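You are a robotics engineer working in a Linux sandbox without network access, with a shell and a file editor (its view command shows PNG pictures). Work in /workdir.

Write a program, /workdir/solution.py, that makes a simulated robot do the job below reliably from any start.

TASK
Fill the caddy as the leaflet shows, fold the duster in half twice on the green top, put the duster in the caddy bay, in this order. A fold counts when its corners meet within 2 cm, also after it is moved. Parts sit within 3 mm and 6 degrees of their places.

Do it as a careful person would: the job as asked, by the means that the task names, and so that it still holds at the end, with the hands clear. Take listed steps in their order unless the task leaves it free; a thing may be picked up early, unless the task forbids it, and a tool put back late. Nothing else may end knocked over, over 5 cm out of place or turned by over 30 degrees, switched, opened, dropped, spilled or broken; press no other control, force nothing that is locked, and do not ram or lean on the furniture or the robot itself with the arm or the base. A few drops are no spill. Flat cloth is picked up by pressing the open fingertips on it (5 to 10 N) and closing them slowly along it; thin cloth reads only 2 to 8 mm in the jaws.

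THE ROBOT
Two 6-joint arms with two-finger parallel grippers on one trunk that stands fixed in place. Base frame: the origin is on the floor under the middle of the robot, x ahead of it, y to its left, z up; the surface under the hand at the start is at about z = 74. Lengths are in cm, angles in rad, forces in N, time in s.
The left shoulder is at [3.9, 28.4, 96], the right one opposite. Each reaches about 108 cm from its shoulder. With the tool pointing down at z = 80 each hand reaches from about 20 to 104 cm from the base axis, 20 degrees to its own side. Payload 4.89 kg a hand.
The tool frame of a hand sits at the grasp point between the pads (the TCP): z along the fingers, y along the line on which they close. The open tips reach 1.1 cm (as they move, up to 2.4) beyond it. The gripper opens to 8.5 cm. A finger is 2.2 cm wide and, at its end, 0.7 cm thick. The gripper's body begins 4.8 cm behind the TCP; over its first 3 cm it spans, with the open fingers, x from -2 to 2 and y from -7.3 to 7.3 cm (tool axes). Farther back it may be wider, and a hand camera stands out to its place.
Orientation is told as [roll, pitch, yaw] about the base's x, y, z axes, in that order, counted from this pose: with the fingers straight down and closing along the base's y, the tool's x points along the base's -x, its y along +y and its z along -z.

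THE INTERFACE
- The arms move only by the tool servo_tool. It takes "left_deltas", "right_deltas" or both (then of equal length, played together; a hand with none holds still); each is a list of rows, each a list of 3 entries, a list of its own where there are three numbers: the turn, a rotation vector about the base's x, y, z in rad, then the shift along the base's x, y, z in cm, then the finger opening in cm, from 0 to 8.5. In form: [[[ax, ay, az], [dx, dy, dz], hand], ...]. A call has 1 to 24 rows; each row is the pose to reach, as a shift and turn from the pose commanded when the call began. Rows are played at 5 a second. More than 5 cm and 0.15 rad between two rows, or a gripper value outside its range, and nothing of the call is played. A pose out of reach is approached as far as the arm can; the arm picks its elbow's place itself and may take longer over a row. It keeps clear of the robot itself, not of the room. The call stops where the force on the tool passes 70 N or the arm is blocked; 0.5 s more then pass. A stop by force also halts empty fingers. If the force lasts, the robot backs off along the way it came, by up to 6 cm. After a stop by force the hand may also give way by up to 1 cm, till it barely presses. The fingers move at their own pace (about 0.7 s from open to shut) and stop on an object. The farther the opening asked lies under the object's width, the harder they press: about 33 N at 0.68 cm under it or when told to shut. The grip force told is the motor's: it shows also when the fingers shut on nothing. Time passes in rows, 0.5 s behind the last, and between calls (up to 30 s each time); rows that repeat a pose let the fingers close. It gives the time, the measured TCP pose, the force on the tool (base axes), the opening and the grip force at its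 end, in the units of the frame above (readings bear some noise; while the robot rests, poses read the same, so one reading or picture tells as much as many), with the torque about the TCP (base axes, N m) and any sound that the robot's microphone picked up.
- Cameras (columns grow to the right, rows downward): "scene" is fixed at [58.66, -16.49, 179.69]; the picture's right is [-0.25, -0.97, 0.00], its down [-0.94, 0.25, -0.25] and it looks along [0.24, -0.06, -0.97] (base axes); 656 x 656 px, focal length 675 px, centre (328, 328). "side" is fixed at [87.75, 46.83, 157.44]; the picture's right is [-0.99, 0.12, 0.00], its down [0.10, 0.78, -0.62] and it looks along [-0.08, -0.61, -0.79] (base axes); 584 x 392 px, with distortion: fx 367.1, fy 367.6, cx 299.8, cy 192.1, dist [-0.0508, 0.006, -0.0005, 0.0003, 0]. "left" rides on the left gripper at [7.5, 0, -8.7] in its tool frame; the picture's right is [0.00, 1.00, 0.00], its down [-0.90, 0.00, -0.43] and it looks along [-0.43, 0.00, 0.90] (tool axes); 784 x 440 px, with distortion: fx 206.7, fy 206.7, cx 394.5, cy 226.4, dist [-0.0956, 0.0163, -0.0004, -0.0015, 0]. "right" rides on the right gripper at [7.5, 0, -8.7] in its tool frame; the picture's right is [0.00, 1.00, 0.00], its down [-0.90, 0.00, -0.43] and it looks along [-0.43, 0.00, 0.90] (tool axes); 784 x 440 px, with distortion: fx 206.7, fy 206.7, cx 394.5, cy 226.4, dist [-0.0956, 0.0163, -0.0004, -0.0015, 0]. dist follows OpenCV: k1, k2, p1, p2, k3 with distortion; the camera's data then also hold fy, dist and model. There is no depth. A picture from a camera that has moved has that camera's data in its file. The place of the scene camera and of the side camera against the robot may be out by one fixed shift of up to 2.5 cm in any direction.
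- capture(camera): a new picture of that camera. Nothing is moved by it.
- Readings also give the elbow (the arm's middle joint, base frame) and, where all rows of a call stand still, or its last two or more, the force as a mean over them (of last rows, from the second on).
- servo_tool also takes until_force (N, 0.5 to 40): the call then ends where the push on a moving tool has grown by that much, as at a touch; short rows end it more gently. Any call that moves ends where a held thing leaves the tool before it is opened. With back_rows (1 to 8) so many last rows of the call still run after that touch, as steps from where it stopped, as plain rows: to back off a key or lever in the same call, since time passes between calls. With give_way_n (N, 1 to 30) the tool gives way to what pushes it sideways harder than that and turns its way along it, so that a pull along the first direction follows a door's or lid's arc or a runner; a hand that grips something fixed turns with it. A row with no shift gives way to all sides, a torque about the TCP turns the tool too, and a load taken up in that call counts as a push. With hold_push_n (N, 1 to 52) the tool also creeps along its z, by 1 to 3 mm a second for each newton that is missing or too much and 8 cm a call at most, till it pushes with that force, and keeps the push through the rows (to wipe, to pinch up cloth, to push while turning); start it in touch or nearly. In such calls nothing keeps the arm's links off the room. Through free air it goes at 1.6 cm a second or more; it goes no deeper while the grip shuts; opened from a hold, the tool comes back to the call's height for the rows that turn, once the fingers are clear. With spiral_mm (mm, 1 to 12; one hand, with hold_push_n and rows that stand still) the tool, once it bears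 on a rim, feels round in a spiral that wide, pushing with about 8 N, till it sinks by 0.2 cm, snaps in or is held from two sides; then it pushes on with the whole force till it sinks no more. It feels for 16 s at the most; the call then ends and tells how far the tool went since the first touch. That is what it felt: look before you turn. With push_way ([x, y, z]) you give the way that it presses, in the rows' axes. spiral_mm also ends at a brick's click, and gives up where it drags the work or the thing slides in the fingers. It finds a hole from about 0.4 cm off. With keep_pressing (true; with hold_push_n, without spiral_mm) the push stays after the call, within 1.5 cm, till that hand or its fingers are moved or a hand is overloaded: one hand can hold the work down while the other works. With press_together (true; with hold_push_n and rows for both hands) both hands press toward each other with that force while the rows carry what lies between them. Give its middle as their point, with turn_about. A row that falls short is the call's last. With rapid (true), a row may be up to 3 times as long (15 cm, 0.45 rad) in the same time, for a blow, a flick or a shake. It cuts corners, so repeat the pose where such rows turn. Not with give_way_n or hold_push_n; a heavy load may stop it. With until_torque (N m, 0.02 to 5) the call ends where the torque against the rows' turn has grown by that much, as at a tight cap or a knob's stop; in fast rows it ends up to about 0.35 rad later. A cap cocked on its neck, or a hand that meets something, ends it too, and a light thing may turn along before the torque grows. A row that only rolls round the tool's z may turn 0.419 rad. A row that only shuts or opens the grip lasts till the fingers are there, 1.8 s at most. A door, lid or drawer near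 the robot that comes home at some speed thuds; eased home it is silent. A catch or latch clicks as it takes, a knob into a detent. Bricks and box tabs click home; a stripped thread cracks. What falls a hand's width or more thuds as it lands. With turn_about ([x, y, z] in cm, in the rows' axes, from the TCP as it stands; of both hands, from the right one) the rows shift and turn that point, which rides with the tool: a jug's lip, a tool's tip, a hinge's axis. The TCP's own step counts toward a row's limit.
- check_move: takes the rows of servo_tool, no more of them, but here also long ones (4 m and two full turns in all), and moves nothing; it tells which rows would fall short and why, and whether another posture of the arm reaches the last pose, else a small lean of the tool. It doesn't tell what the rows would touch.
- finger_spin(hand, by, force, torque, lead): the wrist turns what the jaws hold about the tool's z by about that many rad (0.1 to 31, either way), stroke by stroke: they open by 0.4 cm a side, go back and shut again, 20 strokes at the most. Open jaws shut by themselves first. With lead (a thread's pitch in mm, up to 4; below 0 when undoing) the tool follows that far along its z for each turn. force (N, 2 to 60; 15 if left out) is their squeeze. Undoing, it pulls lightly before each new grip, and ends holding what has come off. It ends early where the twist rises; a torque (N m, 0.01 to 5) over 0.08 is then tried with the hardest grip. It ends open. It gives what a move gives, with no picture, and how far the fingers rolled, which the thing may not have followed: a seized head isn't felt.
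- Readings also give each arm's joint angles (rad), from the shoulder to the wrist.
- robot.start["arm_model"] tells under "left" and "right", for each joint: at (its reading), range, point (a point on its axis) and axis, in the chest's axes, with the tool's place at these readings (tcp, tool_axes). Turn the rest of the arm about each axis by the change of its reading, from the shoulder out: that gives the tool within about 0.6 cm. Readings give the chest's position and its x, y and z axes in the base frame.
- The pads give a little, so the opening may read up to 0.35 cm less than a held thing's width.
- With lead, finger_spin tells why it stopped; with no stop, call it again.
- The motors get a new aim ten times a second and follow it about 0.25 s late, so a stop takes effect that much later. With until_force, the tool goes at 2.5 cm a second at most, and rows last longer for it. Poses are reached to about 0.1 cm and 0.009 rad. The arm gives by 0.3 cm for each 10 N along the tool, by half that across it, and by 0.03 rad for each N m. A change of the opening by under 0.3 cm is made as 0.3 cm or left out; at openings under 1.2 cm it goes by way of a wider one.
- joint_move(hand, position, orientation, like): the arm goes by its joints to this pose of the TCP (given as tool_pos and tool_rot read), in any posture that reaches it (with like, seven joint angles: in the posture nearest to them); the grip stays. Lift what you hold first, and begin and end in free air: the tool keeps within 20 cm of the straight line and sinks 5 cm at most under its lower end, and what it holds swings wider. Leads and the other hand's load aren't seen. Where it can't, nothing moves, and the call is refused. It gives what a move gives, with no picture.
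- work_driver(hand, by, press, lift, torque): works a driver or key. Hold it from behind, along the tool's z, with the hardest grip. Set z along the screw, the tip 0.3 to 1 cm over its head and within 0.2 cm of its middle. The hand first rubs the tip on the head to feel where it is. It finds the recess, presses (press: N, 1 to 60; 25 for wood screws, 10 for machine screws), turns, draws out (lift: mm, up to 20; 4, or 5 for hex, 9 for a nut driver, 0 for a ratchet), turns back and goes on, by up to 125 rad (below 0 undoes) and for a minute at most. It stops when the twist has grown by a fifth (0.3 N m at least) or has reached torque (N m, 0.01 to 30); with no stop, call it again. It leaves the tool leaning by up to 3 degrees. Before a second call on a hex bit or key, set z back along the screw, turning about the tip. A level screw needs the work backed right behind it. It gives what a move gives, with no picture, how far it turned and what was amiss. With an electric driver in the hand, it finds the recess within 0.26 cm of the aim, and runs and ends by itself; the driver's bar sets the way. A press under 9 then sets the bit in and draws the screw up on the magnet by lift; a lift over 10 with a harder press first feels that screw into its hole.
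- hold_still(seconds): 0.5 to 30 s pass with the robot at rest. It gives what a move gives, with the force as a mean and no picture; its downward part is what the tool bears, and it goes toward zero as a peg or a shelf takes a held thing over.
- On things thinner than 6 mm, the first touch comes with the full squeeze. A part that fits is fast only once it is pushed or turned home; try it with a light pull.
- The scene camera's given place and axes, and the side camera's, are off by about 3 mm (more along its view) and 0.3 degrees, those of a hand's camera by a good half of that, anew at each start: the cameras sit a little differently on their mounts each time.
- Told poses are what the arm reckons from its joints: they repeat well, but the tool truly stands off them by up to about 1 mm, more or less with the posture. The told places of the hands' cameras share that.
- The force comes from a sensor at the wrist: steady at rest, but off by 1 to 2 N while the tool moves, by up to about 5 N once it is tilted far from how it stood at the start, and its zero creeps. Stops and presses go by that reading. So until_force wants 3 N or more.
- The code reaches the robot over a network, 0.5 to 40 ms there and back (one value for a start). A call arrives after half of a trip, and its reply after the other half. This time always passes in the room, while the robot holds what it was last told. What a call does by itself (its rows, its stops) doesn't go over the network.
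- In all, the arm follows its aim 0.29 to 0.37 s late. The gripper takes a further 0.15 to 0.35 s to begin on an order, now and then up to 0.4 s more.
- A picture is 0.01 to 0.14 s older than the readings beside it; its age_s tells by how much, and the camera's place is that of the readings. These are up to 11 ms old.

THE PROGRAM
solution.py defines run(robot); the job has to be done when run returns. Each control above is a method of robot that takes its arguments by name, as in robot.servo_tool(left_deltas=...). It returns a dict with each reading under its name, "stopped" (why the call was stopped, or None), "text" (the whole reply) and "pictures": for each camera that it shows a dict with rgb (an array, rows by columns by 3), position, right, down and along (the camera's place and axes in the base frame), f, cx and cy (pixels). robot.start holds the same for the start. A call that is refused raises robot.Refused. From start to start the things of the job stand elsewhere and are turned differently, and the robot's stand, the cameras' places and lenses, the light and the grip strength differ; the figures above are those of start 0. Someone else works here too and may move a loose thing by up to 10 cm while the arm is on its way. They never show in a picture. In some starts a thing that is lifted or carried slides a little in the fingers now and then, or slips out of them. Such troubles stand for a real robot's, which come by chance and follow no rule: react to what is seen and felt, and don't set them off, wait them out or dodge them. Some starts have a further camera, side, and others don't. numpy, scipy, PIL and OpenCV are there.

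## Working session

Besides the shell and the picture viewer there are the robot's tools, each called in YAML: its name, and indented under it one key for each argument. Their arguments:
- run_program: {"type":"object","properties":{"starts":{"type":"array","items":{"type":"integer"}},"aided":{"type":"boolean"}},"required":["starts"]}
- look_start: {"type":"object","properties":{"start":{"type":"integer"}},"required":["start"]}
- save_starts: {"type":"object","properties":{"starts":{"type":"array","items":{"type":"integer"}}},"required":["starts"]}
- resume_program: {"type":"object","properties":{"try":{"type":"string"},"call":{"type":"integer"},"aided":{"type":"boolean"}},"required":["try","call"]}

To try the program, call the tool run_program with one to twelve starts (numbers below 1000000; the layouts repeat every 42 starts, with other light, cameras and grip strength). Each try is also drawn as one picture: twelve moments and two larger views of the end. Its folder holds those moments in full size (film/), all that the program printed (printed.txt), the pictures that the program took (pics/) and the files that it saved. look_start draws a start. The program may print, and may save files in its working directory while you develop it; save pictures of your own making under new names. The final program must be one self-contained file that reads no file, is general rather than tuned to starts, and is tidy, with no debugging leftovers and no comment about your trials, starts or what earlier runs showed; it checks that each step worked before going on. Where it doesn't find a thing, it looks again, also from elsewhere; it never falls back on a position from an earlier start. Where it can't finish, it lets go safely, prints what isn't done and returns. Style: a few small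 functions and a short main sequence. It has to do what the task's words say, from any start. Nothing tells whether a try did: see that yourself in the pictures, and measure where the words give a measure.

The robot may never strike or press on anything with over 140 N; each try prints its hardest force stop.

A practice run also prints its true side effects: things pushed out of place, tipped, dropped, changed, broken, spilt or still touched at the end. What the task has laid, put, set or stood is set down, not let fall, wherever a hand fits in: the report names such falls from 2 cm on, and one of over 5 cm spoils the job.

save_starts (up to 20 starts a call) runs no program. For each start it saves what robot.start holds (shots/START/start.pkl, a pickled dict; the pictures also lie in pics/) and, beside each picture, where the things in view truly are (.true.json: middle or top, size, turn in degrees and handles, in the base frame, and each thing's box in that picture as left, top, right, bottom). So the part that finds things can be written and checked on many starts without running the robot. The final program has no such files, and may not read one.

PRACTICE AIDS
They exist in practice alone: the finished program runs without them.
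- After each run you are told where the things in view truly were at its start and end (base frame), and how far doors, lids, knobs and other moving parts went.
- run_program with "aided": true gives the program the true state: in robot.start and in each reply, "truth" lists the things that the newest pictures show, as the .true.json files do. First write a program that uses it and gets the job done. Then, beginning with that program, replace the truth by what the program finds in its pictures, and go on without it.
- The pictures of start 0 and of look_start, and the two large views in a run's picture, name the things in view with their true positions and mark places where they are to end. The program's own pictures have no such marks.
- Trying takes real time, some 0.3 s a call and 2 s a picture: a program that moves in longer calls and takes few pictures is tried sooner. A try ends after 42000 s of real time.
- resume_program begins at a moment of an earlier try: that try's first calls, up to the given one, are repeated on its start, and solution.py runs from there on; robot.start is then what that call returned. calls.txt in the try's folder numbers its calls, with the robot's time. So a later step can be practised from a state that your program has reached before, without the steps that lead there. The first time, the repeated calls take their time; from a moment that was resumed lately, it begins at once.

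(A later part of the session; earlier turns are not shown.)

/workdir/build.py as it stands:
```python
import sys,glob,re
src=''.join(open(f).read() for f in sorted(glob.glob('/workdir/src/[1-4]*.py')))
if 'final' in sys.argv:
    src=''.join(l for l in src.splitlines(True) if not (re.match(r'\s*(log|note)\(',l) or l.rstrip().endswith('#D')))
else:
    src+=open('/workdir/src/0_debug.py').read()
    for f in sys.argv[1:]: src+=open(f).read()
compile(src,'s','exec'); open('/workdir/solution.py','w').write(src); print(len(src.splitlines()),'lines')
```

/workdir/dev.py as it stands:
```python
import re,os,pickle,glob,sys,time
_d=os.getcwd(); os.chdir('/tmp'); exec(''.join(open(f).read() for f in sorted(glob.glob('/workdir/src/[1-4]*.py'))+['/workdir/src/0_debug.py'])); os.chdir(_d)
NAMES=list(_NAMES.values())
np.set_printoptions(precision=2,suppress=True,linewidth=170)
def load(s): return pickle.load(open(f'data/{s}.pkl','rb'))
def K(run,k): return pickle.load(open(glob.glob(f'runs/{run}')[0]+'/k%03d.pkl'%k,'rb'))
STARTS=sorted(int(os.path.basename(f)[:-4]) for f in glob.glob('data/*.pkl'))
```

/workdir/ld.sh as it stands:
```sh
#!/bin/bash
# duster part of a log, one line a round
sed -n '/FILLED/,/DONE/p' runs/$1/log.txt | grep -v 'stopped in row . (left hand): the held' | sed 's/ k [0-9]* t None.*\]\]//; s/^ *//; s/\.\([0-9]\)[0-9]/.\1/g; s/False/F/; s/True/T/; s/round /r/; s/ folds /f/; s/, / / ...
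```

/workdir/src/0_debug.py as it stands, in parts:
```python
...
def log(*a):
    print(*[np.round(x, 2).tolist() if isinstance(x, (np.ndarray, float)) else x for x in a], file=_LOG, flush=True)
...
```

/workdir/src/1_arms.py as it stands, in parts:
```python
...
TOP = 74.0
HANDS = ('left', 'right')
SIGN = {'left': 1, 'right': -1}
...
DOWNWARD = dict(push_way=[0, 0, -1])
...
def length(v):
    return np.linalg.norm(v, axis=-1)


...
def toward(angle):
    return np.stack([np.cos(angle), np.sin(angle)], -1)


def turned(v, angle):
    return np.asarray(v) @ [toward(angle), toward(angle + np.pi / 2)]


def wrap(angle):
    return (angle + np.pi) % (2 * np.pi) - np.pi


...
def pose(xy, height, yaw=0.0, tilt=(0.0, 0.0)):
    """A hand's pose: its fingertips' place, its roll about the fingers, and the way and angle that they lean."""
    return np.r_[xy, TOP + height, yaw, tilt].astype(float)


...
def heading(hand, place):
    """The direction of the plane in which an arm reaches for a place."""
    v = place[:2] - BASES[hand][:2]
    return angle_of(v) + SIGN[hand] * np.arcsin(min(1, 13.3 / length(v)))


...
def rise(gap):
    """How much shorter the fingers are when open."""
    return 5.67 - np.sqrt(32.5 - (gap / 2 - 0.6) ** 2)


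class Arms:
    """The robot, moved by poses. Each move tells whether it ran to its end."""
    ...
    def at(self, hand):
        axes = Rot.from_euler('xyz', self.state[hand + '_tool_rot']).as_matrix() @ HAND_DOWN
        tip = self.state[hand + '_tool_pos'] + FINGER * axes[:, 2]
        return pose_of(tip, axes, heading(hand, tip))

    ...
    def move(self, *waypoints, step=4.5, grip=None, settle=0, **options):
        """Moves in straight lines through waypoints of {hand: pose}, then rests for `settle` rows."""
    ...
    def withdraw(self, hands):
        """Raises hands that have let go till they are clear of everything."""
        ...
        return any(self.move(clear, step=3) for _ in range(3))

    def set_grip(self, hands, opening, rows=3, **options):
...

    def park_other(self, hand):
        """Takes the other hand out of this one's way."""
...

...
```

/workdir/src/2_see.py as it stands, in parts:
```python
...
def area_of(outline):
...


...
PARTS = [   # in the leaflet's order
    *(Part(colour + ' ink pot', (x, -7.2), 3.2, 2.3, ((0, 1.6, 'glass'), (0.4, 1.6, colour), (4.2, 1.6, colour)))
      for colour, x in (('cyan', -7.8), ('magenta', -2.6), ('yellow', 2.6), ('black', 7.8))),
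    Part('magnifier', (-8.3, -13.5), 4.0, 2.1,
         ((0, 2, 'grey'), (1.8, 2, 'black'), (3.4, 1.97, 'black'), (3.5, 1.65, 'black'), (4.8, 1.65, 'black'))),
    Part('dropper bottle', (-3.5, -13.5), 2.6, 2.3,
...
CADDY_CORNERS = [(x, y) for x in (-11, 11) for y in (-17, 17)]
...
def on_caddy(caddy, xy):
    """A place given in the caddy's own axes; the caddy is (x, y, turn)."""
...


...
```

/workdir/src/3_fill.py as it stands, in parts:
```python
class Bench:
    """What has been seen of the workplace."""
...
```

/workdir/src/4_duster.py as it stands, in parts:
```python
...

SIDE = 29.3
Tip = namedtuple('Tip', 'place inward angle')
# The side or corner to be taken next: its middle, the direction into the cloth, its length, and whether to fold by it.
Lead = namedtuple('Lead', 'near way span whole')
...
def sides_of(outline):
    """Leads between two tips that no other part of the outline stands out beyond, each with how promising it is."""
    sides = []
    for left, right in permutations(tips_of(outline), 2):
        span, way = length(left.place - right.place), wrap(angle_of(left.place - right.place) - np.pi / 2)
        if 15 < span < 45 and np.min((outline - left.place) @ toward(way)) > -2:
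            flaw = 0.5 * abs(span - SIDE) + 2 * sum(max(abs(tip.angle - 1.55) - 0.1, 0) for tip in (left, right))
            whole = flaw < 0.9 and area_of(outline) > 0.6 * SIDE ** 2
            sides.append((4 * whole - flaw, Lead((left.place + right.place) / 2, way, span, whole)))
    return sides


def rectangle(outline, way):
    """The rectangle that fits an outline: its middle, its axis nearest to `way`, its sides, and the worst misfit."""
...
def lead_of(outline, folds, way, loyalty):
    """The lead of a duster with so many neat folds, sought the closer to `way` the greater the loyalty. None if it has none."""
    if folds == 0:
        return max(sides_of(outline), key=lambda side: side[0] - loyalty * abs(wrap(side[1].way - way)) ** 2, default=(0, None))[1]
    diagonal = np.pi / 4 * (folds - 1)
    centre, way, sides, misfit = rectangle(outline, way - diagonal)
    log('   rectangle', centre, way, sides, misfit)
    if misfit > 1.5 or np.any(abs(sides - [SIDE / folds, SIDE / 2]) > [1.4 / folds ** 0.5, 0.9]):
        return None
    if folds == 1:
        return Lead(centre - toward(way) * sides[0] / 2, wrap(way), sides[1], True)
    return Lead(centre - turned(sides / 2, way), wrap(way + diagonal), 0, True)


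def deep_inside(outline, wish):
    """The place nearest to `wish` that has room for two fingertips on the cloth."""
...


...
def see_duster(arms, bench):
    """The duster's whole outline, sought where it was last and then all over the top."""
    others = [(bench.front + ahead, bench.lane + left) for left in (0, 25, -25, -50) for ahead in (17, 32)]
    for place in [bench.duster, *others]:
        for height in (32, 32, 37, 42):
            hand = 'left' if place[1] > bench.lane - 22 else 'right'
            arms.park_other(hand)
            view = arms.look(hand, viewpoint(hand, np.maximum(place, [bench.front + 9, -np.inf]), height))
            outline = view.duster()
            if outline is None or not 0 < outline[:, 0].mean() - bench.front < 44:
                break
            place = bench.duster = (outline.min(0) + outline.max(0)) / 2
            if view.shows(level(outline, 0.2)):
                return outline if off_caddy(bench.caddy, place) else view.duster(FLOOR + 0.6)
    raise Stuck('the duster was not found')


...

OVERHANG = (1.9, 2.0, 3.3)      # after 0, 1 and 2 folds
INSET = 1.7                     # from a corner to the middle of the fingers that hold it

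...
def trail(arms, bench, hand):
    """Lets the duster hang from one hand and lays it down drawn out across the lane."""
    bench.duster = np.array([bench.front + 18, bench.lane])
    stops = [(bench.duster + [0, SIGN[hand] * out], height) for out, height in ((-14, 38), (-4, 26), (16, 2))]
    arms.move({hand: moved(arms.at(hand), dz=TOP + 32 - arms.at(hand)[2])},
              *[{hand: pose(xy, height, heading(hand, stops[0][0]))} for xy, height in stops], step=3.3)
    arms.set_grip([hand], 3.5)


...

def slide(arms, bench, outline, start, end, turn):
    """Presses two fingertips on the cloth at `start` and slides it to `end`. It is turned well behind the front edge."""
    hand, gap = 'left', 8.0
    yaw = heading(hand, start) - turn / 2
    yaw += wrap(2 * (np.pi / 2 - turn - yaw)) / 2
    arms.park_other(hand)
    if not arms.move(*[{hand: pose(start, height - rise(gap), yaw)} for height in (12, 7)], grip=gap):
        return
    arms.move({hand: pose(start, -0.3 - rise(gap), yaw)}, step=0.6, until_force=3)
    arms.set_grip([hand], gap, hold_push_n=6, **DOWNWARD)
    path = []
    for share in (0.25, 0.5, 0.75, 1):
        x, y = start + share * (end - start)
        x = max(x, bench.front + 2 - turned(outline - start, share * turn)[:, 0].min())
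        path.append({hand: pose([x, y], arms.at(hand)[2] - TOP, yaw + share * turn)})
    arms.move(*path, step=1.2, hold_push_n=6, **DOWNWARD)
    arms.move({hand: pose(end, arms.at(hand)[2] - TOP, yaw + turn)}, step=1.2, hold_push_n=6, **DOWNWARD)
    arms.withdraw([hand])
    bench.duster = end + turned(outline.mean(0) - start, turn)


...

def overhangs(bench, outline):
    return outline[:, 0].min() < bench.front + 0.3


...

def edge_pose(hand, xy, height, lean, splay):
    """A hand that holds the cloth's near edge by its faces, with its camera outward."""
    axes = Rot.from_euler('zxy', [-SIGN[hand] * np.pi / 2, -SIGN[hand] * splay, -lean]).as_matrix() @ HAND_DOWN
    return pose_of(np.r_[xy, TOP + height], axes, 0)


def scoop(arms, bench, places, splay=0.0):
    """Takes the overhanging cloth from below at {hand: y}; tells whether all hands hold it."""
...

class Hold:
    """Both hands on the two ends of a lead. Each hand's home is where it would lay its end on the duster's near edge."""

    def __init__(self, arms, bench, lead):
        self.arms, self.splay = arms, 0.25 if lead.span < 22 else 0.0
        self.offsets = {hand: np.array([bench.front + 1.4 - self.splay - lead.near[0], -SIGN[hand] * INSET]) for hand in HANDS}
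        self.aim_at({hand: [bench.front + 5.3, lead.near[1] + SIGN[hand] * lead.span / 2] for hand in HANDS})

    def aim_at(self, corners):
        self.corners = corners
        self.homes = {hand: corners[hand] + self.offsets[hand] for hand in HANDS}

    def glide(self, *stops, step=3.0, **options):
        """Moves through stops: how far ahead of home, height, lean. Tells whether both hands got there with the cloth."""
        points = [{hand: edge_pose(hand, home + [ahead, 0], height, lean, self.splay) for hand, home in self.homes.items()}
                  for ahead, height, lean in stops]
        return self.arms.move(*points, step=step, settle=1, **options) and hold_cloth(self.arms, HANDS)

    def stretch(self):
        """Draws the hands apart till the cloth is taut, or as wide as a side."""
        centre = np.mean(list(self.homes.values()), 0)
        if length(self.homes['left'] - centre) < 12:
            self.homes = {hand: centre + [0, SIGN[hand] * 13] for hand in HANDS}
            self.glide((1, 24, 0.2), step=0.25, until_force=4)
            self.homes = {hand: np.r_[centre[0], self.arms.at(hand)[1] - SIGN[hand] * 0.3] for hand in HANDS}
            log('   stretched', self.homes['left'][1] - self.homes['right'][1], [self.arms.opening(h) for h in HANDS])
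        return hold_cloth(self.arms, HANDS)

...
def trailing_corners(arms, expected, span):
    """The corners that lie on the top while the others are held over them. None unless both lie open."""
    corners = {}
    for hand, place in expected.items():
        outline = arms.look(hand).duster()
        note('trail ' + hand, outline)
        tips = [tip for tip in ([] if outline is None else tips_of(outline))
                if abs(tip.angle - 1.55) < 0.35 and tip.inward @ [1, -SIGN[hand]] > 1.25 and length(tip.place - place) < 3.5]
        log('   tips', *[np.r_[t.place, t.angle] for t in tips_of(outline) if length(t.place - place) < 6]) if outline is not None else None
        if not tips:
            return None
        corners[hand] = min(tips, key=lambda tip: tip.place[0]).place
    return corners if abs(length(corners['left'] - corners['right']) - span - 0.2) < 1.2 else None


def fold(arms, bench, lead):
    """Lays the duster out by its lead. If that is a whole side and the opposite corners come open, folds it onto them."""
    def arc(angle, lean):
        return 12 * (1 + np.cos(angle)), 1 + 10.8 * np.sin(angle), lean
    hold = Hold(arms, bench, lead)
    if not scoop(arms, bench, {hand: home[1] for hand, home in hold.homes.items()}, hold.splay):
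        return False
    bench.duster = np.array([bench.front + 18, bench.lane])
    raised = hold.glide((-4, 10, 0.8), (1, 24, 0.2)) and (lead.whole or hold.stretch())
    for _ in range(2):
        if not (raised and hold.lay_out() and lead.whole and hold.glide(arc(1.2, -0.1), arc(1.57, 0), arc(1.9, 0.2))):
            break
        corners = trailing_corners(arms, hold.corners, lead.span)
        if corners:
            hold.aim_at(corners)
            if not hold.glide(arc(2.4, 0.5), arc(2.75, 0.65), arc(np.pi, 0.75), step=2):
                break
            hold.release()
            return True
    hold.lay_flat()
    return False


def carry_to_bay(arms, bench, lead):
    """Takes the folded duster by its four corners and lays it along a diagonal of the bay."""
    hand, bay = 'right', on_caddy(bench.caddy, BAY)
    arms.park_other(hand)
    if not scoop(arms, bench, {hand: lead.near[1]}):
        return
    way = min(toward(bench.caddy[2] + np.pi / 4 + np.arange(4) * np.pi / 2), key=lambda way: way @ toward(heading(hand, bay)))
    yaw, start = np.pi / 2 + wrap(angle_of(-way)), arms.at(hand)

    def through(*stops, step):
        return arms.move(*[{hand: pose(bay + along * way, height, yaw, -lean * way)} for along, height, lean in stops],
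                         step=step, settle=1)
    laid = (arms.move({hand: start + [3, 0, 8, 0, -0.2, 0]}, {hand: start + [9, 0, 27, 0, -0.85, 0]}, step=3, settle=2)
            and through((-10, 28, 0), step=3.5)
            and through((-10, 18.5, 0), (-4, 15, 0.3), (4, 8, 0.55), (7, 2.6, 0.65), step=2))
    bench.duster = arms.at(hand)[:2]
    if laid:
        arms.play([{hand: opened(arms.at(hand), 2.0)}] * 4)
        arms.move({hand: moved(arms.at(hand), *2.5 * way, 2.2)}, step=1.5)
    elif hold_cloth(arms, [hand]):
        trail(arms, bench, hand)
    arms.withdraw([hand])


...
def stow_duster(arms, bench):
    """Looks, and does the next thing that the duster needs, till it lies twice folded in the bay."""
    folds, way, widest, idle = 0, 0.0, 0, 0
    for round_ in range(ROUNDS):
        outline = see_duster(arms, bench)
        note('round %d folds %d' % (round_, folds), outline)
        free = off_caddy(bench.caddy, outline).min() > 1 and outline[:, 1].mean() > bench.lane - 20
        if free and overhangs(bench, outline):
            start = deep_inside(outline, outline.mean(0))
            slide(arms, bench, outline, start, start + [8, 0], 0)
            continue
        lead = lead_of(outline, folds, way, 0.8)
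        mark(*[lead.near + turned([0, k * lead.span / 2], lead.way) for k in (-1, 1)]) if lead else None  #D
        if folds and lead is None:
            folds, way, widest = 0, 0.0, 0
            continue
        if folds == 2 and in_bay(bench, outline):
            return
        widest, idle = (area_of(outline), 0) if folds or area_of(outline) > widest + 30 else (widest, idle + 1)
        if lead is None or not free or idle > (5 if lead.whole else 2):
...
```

```bash
cd /workdir && python - <<'E'
def sub(f,a,b):
    s=open(f).read(); assert s.count(a)==1,(f,a,s.count(a)); open(f,'w').write(s.replace(a,b))
def between(f,a,b,new):
    s=open(f).read(); i=s.index(a); j=s.index(b,i); open(f,'w').write(s[:i]+new+s[j:])
f='src/4_duster.py'
sub(f,"SIDE = 29.3\n","SIDE = 29.3\nFOLDED = {1: (29.2, 14.5), 2: (14.8, 14.8)}     # its sides after one fold and after two\n")
between(f,"        if 15 < span < 45","    return sides",'''        bulge = np.max((left.place - outline) @ toward(way))
        if 13 < span < 45 and bulge < 3:
            flaw = 0.5 * abs(span - SIDE) + max(bulge - 1, 0) + 2 * sum(max(abs(tip.angle - 1.55) - 0.1, 0) for tip in (left, right))
            whole = flaw < 0.9 and area_of(outline) > 0.6 * SIDE ** 2
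            sides.append((4 * whole - flaw, Lead((left.place + right.place) / 2, way, span, whole)))
''')
sub(f,"    if misfit > 1.5 or np.any(abs(sides - [SIDE / folds, SIDE / 2]) > [1.4 / folds ** 0.5, 0.9]):","    if misfit > 1 or np.any(abs(sides - FOLDED[folds]) > 0.05 * sides):")
sub(f,"OVERHANG = (1.9, 2.0, 3.3)      # after 0, 1 and 2 folds\nINSET = 1.7                     # from","OVERHANG = 2.1      # of a whole side at the front edge; a heap's side or a corner is slid farther\nINSET = 1.7         # from")
sub(f,'''    bench.duster = np.array([bench.front + 18, bench.lane])
    stops = [(bench.duster''','''    arms.park_other(hand)
    bench.duster = np.array([bench.front + 18, bench.lane])
    stops = [(bench.duster''')
between(f,"def slide(","def overhangs(",'''def push(arms, *path):
    """Moves the left hand through places and rolls, pressing on the cloth, and leaves it pressing."""
    height = arms.at('left')[2] - TOP
    arms.move(*[{'left': pose(xy, height, yaw)} for xy, yaw in path], step=1.2, hold_push_n=6, keep_pressing=True, **DOWNWARD)


def slide(arms, bench, outline, start, end, turn):
    """Presses two fingertips on the cloth at `start` and slides it to `end`. It is turned well behind the front edge."""
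    yaw, gap = heading('left', start) - turn / 2, 8.0
    yaw += wrap(2 * (np.pi / 2 - turn - yaw)) / 2
    arms.park_other('left')
    if not arms.move(*[{'left': pose(start, height - rise(gap), yaw)} for height in (12, 7)], grip=gap):
        return False
    arms.move({'left': pose(start, -0.3 - rise(gap), yaw)}, step=0.6, until_force=3)
    arms.set_grip(['left'], gap, hold_push_n=6, **DOWNWARD)
    least_x = {share: bench.front + 2 - turned(outline - start, share * turn)[:, 0].min() for share in (0.25, 0.5, 0.75, 1)}
    push(arms, *[(np.maximum(start + share * (end - start), [x, -np.inf]), yaw + share * turn) for share, x in least_x.items()])
    push(arms, (end, yaw + turn))
    bench.duster = end + turned(outline.mean(0) - start, turn)
    return True


def slide_lead(arms, bench, outline, lead, x):
    """Slides the duster so that its lead lies square in the lane, at `x`."""
    start = deep_inside(outline, outline.mean(0) if abs(lead.way) > 0.3 else lead.near + 7.5 * toward(lead.way))
    end = [x, bench.lane] + turned(start - lead.near, -lead.way)
    return slide(arms, bench, outline, start, np.maximum(end, [bench.front + 2, -np.inf]), -lead.way)


def bring_to_edge(arms, bench, outline, lead, folds):
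    """Lines the lead up behind the front edge, then slides it on till it overhangs. Gives it, pinned by the left hand, or None."""
    for _ in range(4):
        if abs(lead.way) < 0.15 and length(lead.near - [bench.front, bench.lane]) < 12:
            overhang = OVERHANG + 0.8 * (not lead.whole) + 1.2 * (folds == 2)
            return lead if slide_lead(arms, bench, outline, lead, bench.front - overhang) else None
        slide_lead(arms, bench, outline, lead, bench.front + 4)
        arms.withdraw(['left'])
        outline = see_duster(arms, bench)
        lead = lead_of(outline, folds, 0.0, 30)
        log('   slid', *(lead or ()))
        if lead is None or overhangs(bench, outline):
            break
    return None


''')
between(f,"class Hold:","    def aim_at",'''def take_ends(arms, bench, lead, splay):
    """Takes both ends of the lead. A heap might slip off the edge, so it stays pinned till the right hand has it."""
    ends = {hand: bench.lane + SIGN[hand] * (lead.span / 2 - INSET) for hand in HANDS}
    if lead.whole:
        arms.withdraw(['left'])
        return scoop(arms, bench, ends, splay)

    def take(hand):
        places = [ends[hand] - SIGN[hand] * inward for inward in (0, 3.5) if lead.span / 2 - INSET - inward > 4.7]
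        return any(scoop(arms, bench, {hand: y}, splay) for y in places)
    if not take('right'):
        push(arms, (arms.at('left')[:2] + [8, 0], arms.at('left')[3]))
        arms.withdraw(['left'])
        return False
    arms.withdraw(['left'])
    if take('left'):
        return True
    trail(arms, bench, 'right')
    arms.withdraw(['right'])
    return False


class Hold:
    """Both hands on the two ends of a lead. Each hand's home is where it would lay its end on the opposite corner."""

    def __init__(self, arms, bench, splay):
        self.arms, self.splay = arms, splay
        self.offsets = {hand: np.array([OVERHANG + 1.1 - splay, -SIGN[hand] * INSET]) for hand in HANDS}
        self.aim_at({hand: [bench.front + 5.5, arms.at(hand)[1] + SIGN[hand] * INSET] for hand in HANDS})

''')
between(f,"    hold = Hold(arms, bench, lead)","    bench.duster = np.array",'''    splay = 0.0 if lead.whole and lead.span > 22 else 0.25
    if not take_ends(arms, bench, lead, splay):
        return False
    hold = Hold(arms, bench, splay)
''')
sub(f,"abs(tip.angle - 1.55) < 0.35","abs(tip.angle - 1.6) < 0.23")
sub(f,'''    arms.park_other(hand)
    if not scoop(arms, bench, {hand: lead.near[1]}):''','''    arms.withdraw(['left'])
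    arms.park_other(hand)
    if not scoop(arms, bench, {hand: bench.lane}):''')
sub(f,"def carry_to_bay(arms, bench, lead):","def carry_to_bay(arms, bench):")
sub(f,"carry_to_bay(arms, bench, lead)","carry_to_bay(arms, bench)")
sub(f,"            slide(arms, bench, outline, start, start + [8, 0], 0)\n","            slide(arms, bench, outline, start, start + [8, 0], 0)\n            arms.withdraw(['left'])\n")
E
cat > t18.py <<'E'
exec(open('dev.py').read())
for d in sys.argv[1:]:
    N=pickle.load(open(d+'/notes.pkl','rb')); print(d[5:],[(n['tag'][-1],round(float(rectangle(n['c'],0)[3]),1),lead_of(n['c'],int(n['tag'][-1]),np.pi/2 if n['tag'][-1]=='1' else -.78,0) is not None) for n in N if n['tag'][:5]=='round' and n['tag'][-1]!='0'][1:],end=' ')
E
python t18.py runs/037* runs/038_start{7,9} runs/039_start{14,15,1,4,5,6,18} | sed 's/True/T/g; s/start//g'; echo; python build.py; grep -n "def play" -A3 src/1_arms.py | head -3; grep -n 'FILLED' runs/039_start{2,18,15}/log.txt; for s in 2 18 15; do t=$(grep FILLED runs/039_start$s/log.txt | cut -d' ' -f2); grep " $t s" runs/039_start$s/calls.txt | head -2; done
```

```text
037_17 [('2', 0.3, T), ('2', 0.4, T)] 038_7 [('2', 0.3, T), ('2', 0.3, T)] 038_9 [('2', 0.4, T), ('2', 0.6, T)] 039_14 [('2', 0.2, T), ('2', 0.3, T)] 039_15 [('2', 0.3, T), ('2', 0.3, T)] 039_1 [('2', 0.3, T), ('2', 0.4, T)] 039_4 [('2', 0.2, T), ('2', 0.4, T)] 039_5 [('2', 0.4, T), ('2', 0.4, T)] 039_6 [('2', 0.3, T), ('2', 0.3, T)] 039_18 [('2', 0.3, T), ('2', 0.4, T)] 
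1115 lines
125:    def play(self, rows, **options):
126-        """Plays rows of {hand: (pose, opening)}."""
127-        last = {hand: self.at(hand) for hand in rows[0]}
runs/039_start2/log.txt:44:FILLED 377.1
runs/039_start18/log.txt:34:FILLED 349.4
runs/039_start15/log.txt:33:FILLED 376.5
201 377.1 s servo_tool
202 377.1 s capture
199 349.4 s servo_tool
200 349.4 s capture
203 376.5 s servo_tool
204 376.5 s capture
```

```bash
cd /workdir && python - <<'E'
def sub(f,a,b):
    s=open(f).read(); assert s.count(a)==1,(f,a,s.count(a)); open(f,'w').write(s.replace(a,b))
f='src/4_duster.py'
sub(f,"13 < span < 45","13 < span < 37")
sub(f,'''def edge_pose(hand''','''def splay_for(left, right):
    """How far two hands at these y lean apart to make room for each other."""
    return 0.25 if left - right < 19 else 0.0


def edge_pose(hand''')
sub(f,"def take_ends(arms, bench, lead, splay):","def take_ends(arms, bench, lead):")
sub(f,'''        return scoop(arms, bench, ends, splay)
''','''        return scoop(arms, bench, ends, splay_for(*ends.values()))
''')
sub(f,"scoop(arms, bench, {hand: y}, splay)","scoop(arms, bench, {hand: y}, 0.25)")
sub(f,'''    def __init__(self, arms, bench, splay):
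        self.arms, self.splay = arms, splay
''','''    def __init__(self, arms, bench):
        self.arms, splay = arms, splay_for(*(arms.at(hand)[1] for hand in HANDS))
''')
sub(f,'''        points = [{hand: edge_pose(hand, home + [ahead, 0], height, lean, self.splay) for''','''        splay = splay_for(*(self.homes[hand][1] for hand in HANDS))
        points = [{hand: edge_pose(hand, home + [ahead, 0], height, lean, splay) for''')
sub(f,'''    splay = 0.0 if lead.whole and lead.span > 22 else 0.25
    if not take_ends(arms, bench, lead, splay):
        return False
    hold = Hold(arms, bench, splay)
''','''    if not take_ends(arms, bench, lead):
        return False
    hold = Hold(arms, bench)
''')
E
cat > x3.py <<'E'

def run(robot):
    arms, bench = Arms(robot), Bench()
    here = arms.at('right')[:2]
    bench.front, bench.caddy, bench.duster = min([(56, [83.9, -47.7, -1.536], [71.6, 15.8]), (61, [91.1, -37.8, -3.054], [85.6, 31.9]), (51, [71.0, -52.5, 3.14], [75.7, 19.8])], key=lambda c: length(on_caddy(np.array(c[1]), PARTS[-1].hole) - here))
    bench.caddy, bench.duster = np.array(bench.caddy), np.array(bench.duster)
    bench.lane = max(2, on_caddy(bench.caddy, CADDY_CORNERS)[:, 1].max() + 24)
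    log('FILLED', bench.front)
    try:
        stow_duster(arms, bench)
        log('DONE', arms.state['t'])
    except Stuck as trouble:
        print('Not done:', trouble)
E
python build.py x3.py
```

```text
1133 lines
```

resume_program:
  try: "039_start2"
  call: 201
  aided: true

```text
start 2: the program ran to its end; ended at 847 s after 222 calls; force stops 0; side effects: none; picture: runs/040_start2/film.png
truly, at the start (base frame, cm): caddy middle [83.9, -47.4, 75.1], turned -86.0 degrees; cyan ink pot middle [71.0, -30.3, 76.1], turned 61.0 degrees; magenta ink pot middle [72.6, -16.4, 76.1], turned 177.0 degrees; yellow ink pot middle [97.0, -22.8, 76.1], turned -171.0 degrees; black ink pot middle [90.3, -16.6, 76.1], turned -110.0 degrees; stand magnifier middle [77.5, -9.0, 76.4], turned 23.0 degrees; dropper bottle middle [93.6, -3.6, 77.5], turned -48.0 degrees; small dabber middle [93.8, -28.1, 76.6], turned -13.0 degrees; round proof stamp middle [82.0, -25.4, 76.5], turned 23.0 degrees; marking crayon middle [90.2, -8.5, 76.3], turned -142.0 degrees; duster middle [71.6, 15.8, 76.3], its own corners [[74.1, 14.4, 74.1], [78.5, 9.5, 74.1], [66.1, 16.9, 74.1], [67.4, 25.2, 74.1]], 19% lying open; green top top [92.0, -10.0, 74.0], turned -90.0 degrees; caddy bay top [90.0, -47.0, 74.8], turned -86.0 degrees
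truly, at the end (base frame, cm): caddy middle [83.9, -47.7, 75.1], turned -88.0 degrees; cyan ink pot middle [76.6, -40.2, 76.9], turned 106.0 degrees; magenta ink pot middle [76.7, -45.4, 76.9], turned 117.0 degrees; yellow ink pot middle [76.8, -50.6, 76.9], turned 138.0 degrees; black ink pot middle [77.0, -55.8, 76.9], turned -165.0 degrees; stand magnifier middle [70.2, -39.8, 77.2], turned 0.0 degrees; dropper bottle middle [70.3, -44.7, 78.3], turned -163.0 degrees; small dabber middle [70.4, -48.4, 77.4], turned -85.0 degrees; round proof stamp middle [70.7, -56.5, 77.3], turned -6.0 degrees; marking crayon middle [70.6, -52.0, 77.1], turned 111.0 degrees; duster middle [89.2, -46.1, 75.1], its own corners [[82.2, -39.9, 75.4], [81.8, -39.9, 75.2], [81.5, -39.9, 75.0], [81.8, -39.7, 74.9]], 26% lying open; green top top [92.0, -10.0, 74.0], turned -90.0 degrees; caddy bay top [90.0, -47.6, 74.8], turned -88.0 degrees
```

resume_program:
  try: "039_start18"
  call: 199
  aided: true

```text
start 18: the program ran to its end; ended at 1443 s after 462 calls; force stops 0; side effects: none; picture: runs/041_start18/film.png
truly, at the start (base frame, cm): caddy middle [91.0, -37.5, 75.1], turned -175.0 degrees; cyan ink pot middle [68.6, -16.4, 76.1], turned 66.0 degrees; magenta ink pot middle [79.6, 7.5, 76.1], turned -118.0 degrees; yellow ink pot middle [79.2, -3.8, 76.1], turned 61.0 degrees; black ink pot middle [70.6, -25.2, 76.1], turned -110.0 degrees; stand magnifier middle [85.5, -5.5, 76.4], turned -72.0 degrees; dropper bottle middle [89.7, -14.4, 77.5], turned -82.0 degrees; small dabber middle [71.2, -11.0, 76.6], turned 116.0 degrees; round proof stamp middle [98.9, -13.4, 76.5], turned 129.0 degrees; marking crayon middle [104.8,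 -9.8, 76.3], turned 101.0 degrees; duster middle [85.6, 31.9, 76.4], its own corners [[88.1, 32.6, 74.1], [94.3, 28.8, 75.0], [77.6, 33.7, 74.1], [84.2, 43.0, 74.1]], 23% lying open; green top top [97.0, -5.0, 74.0], turned -90.0 degrees; caddy bay top [91.5, -43.6, 74.8], turned -175.0 degrees
truly, at the end (base frame, cm): caddy middle [91.1, -37.8, 75.1], turned -175.0 degrees; cyan ink pot middle [98.2, -30.0, 76.9], turned 13.0 degrees; magenta ink pot middle [93.2, -30.5, 76.9], turned -174.0 degrees; yellow ink pot middle [88.0, -30.8, 76.9], turned 7.0 degrees; black ink pot middle [82.8, -31.3, 76.9], turned -140.0 degrees; stand magnifier middle [98.2, -23.7, 77.2], turned -49.0 degrees; dropper bottle middle [93.4, -24.2, 78.3], turned -68.0 degrees; small dabber middle [89.7, -24.5, 77.4], turned 105.0 degrees; round proof stamp middle [81.7, -25.2, 77.3], turned 123.0 degrees; marking crayon middle [86.1, -24.8, 77.1], turned 93.0 degrees; duster middle [90.8, -42.8, 75.2], its own corners [[83.1, -36.8, 75.4], [83.4, -36.8, 75.7], [83.9, -36.8, 75.8], [83.2, -36.7, 75.2]], 27% lying open; green top top [97.0, -5.0, 74.0], turned -90.0 degrees; caddy bay top [91.6, -43.9, 74.8], turned -175.0 degrees
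```

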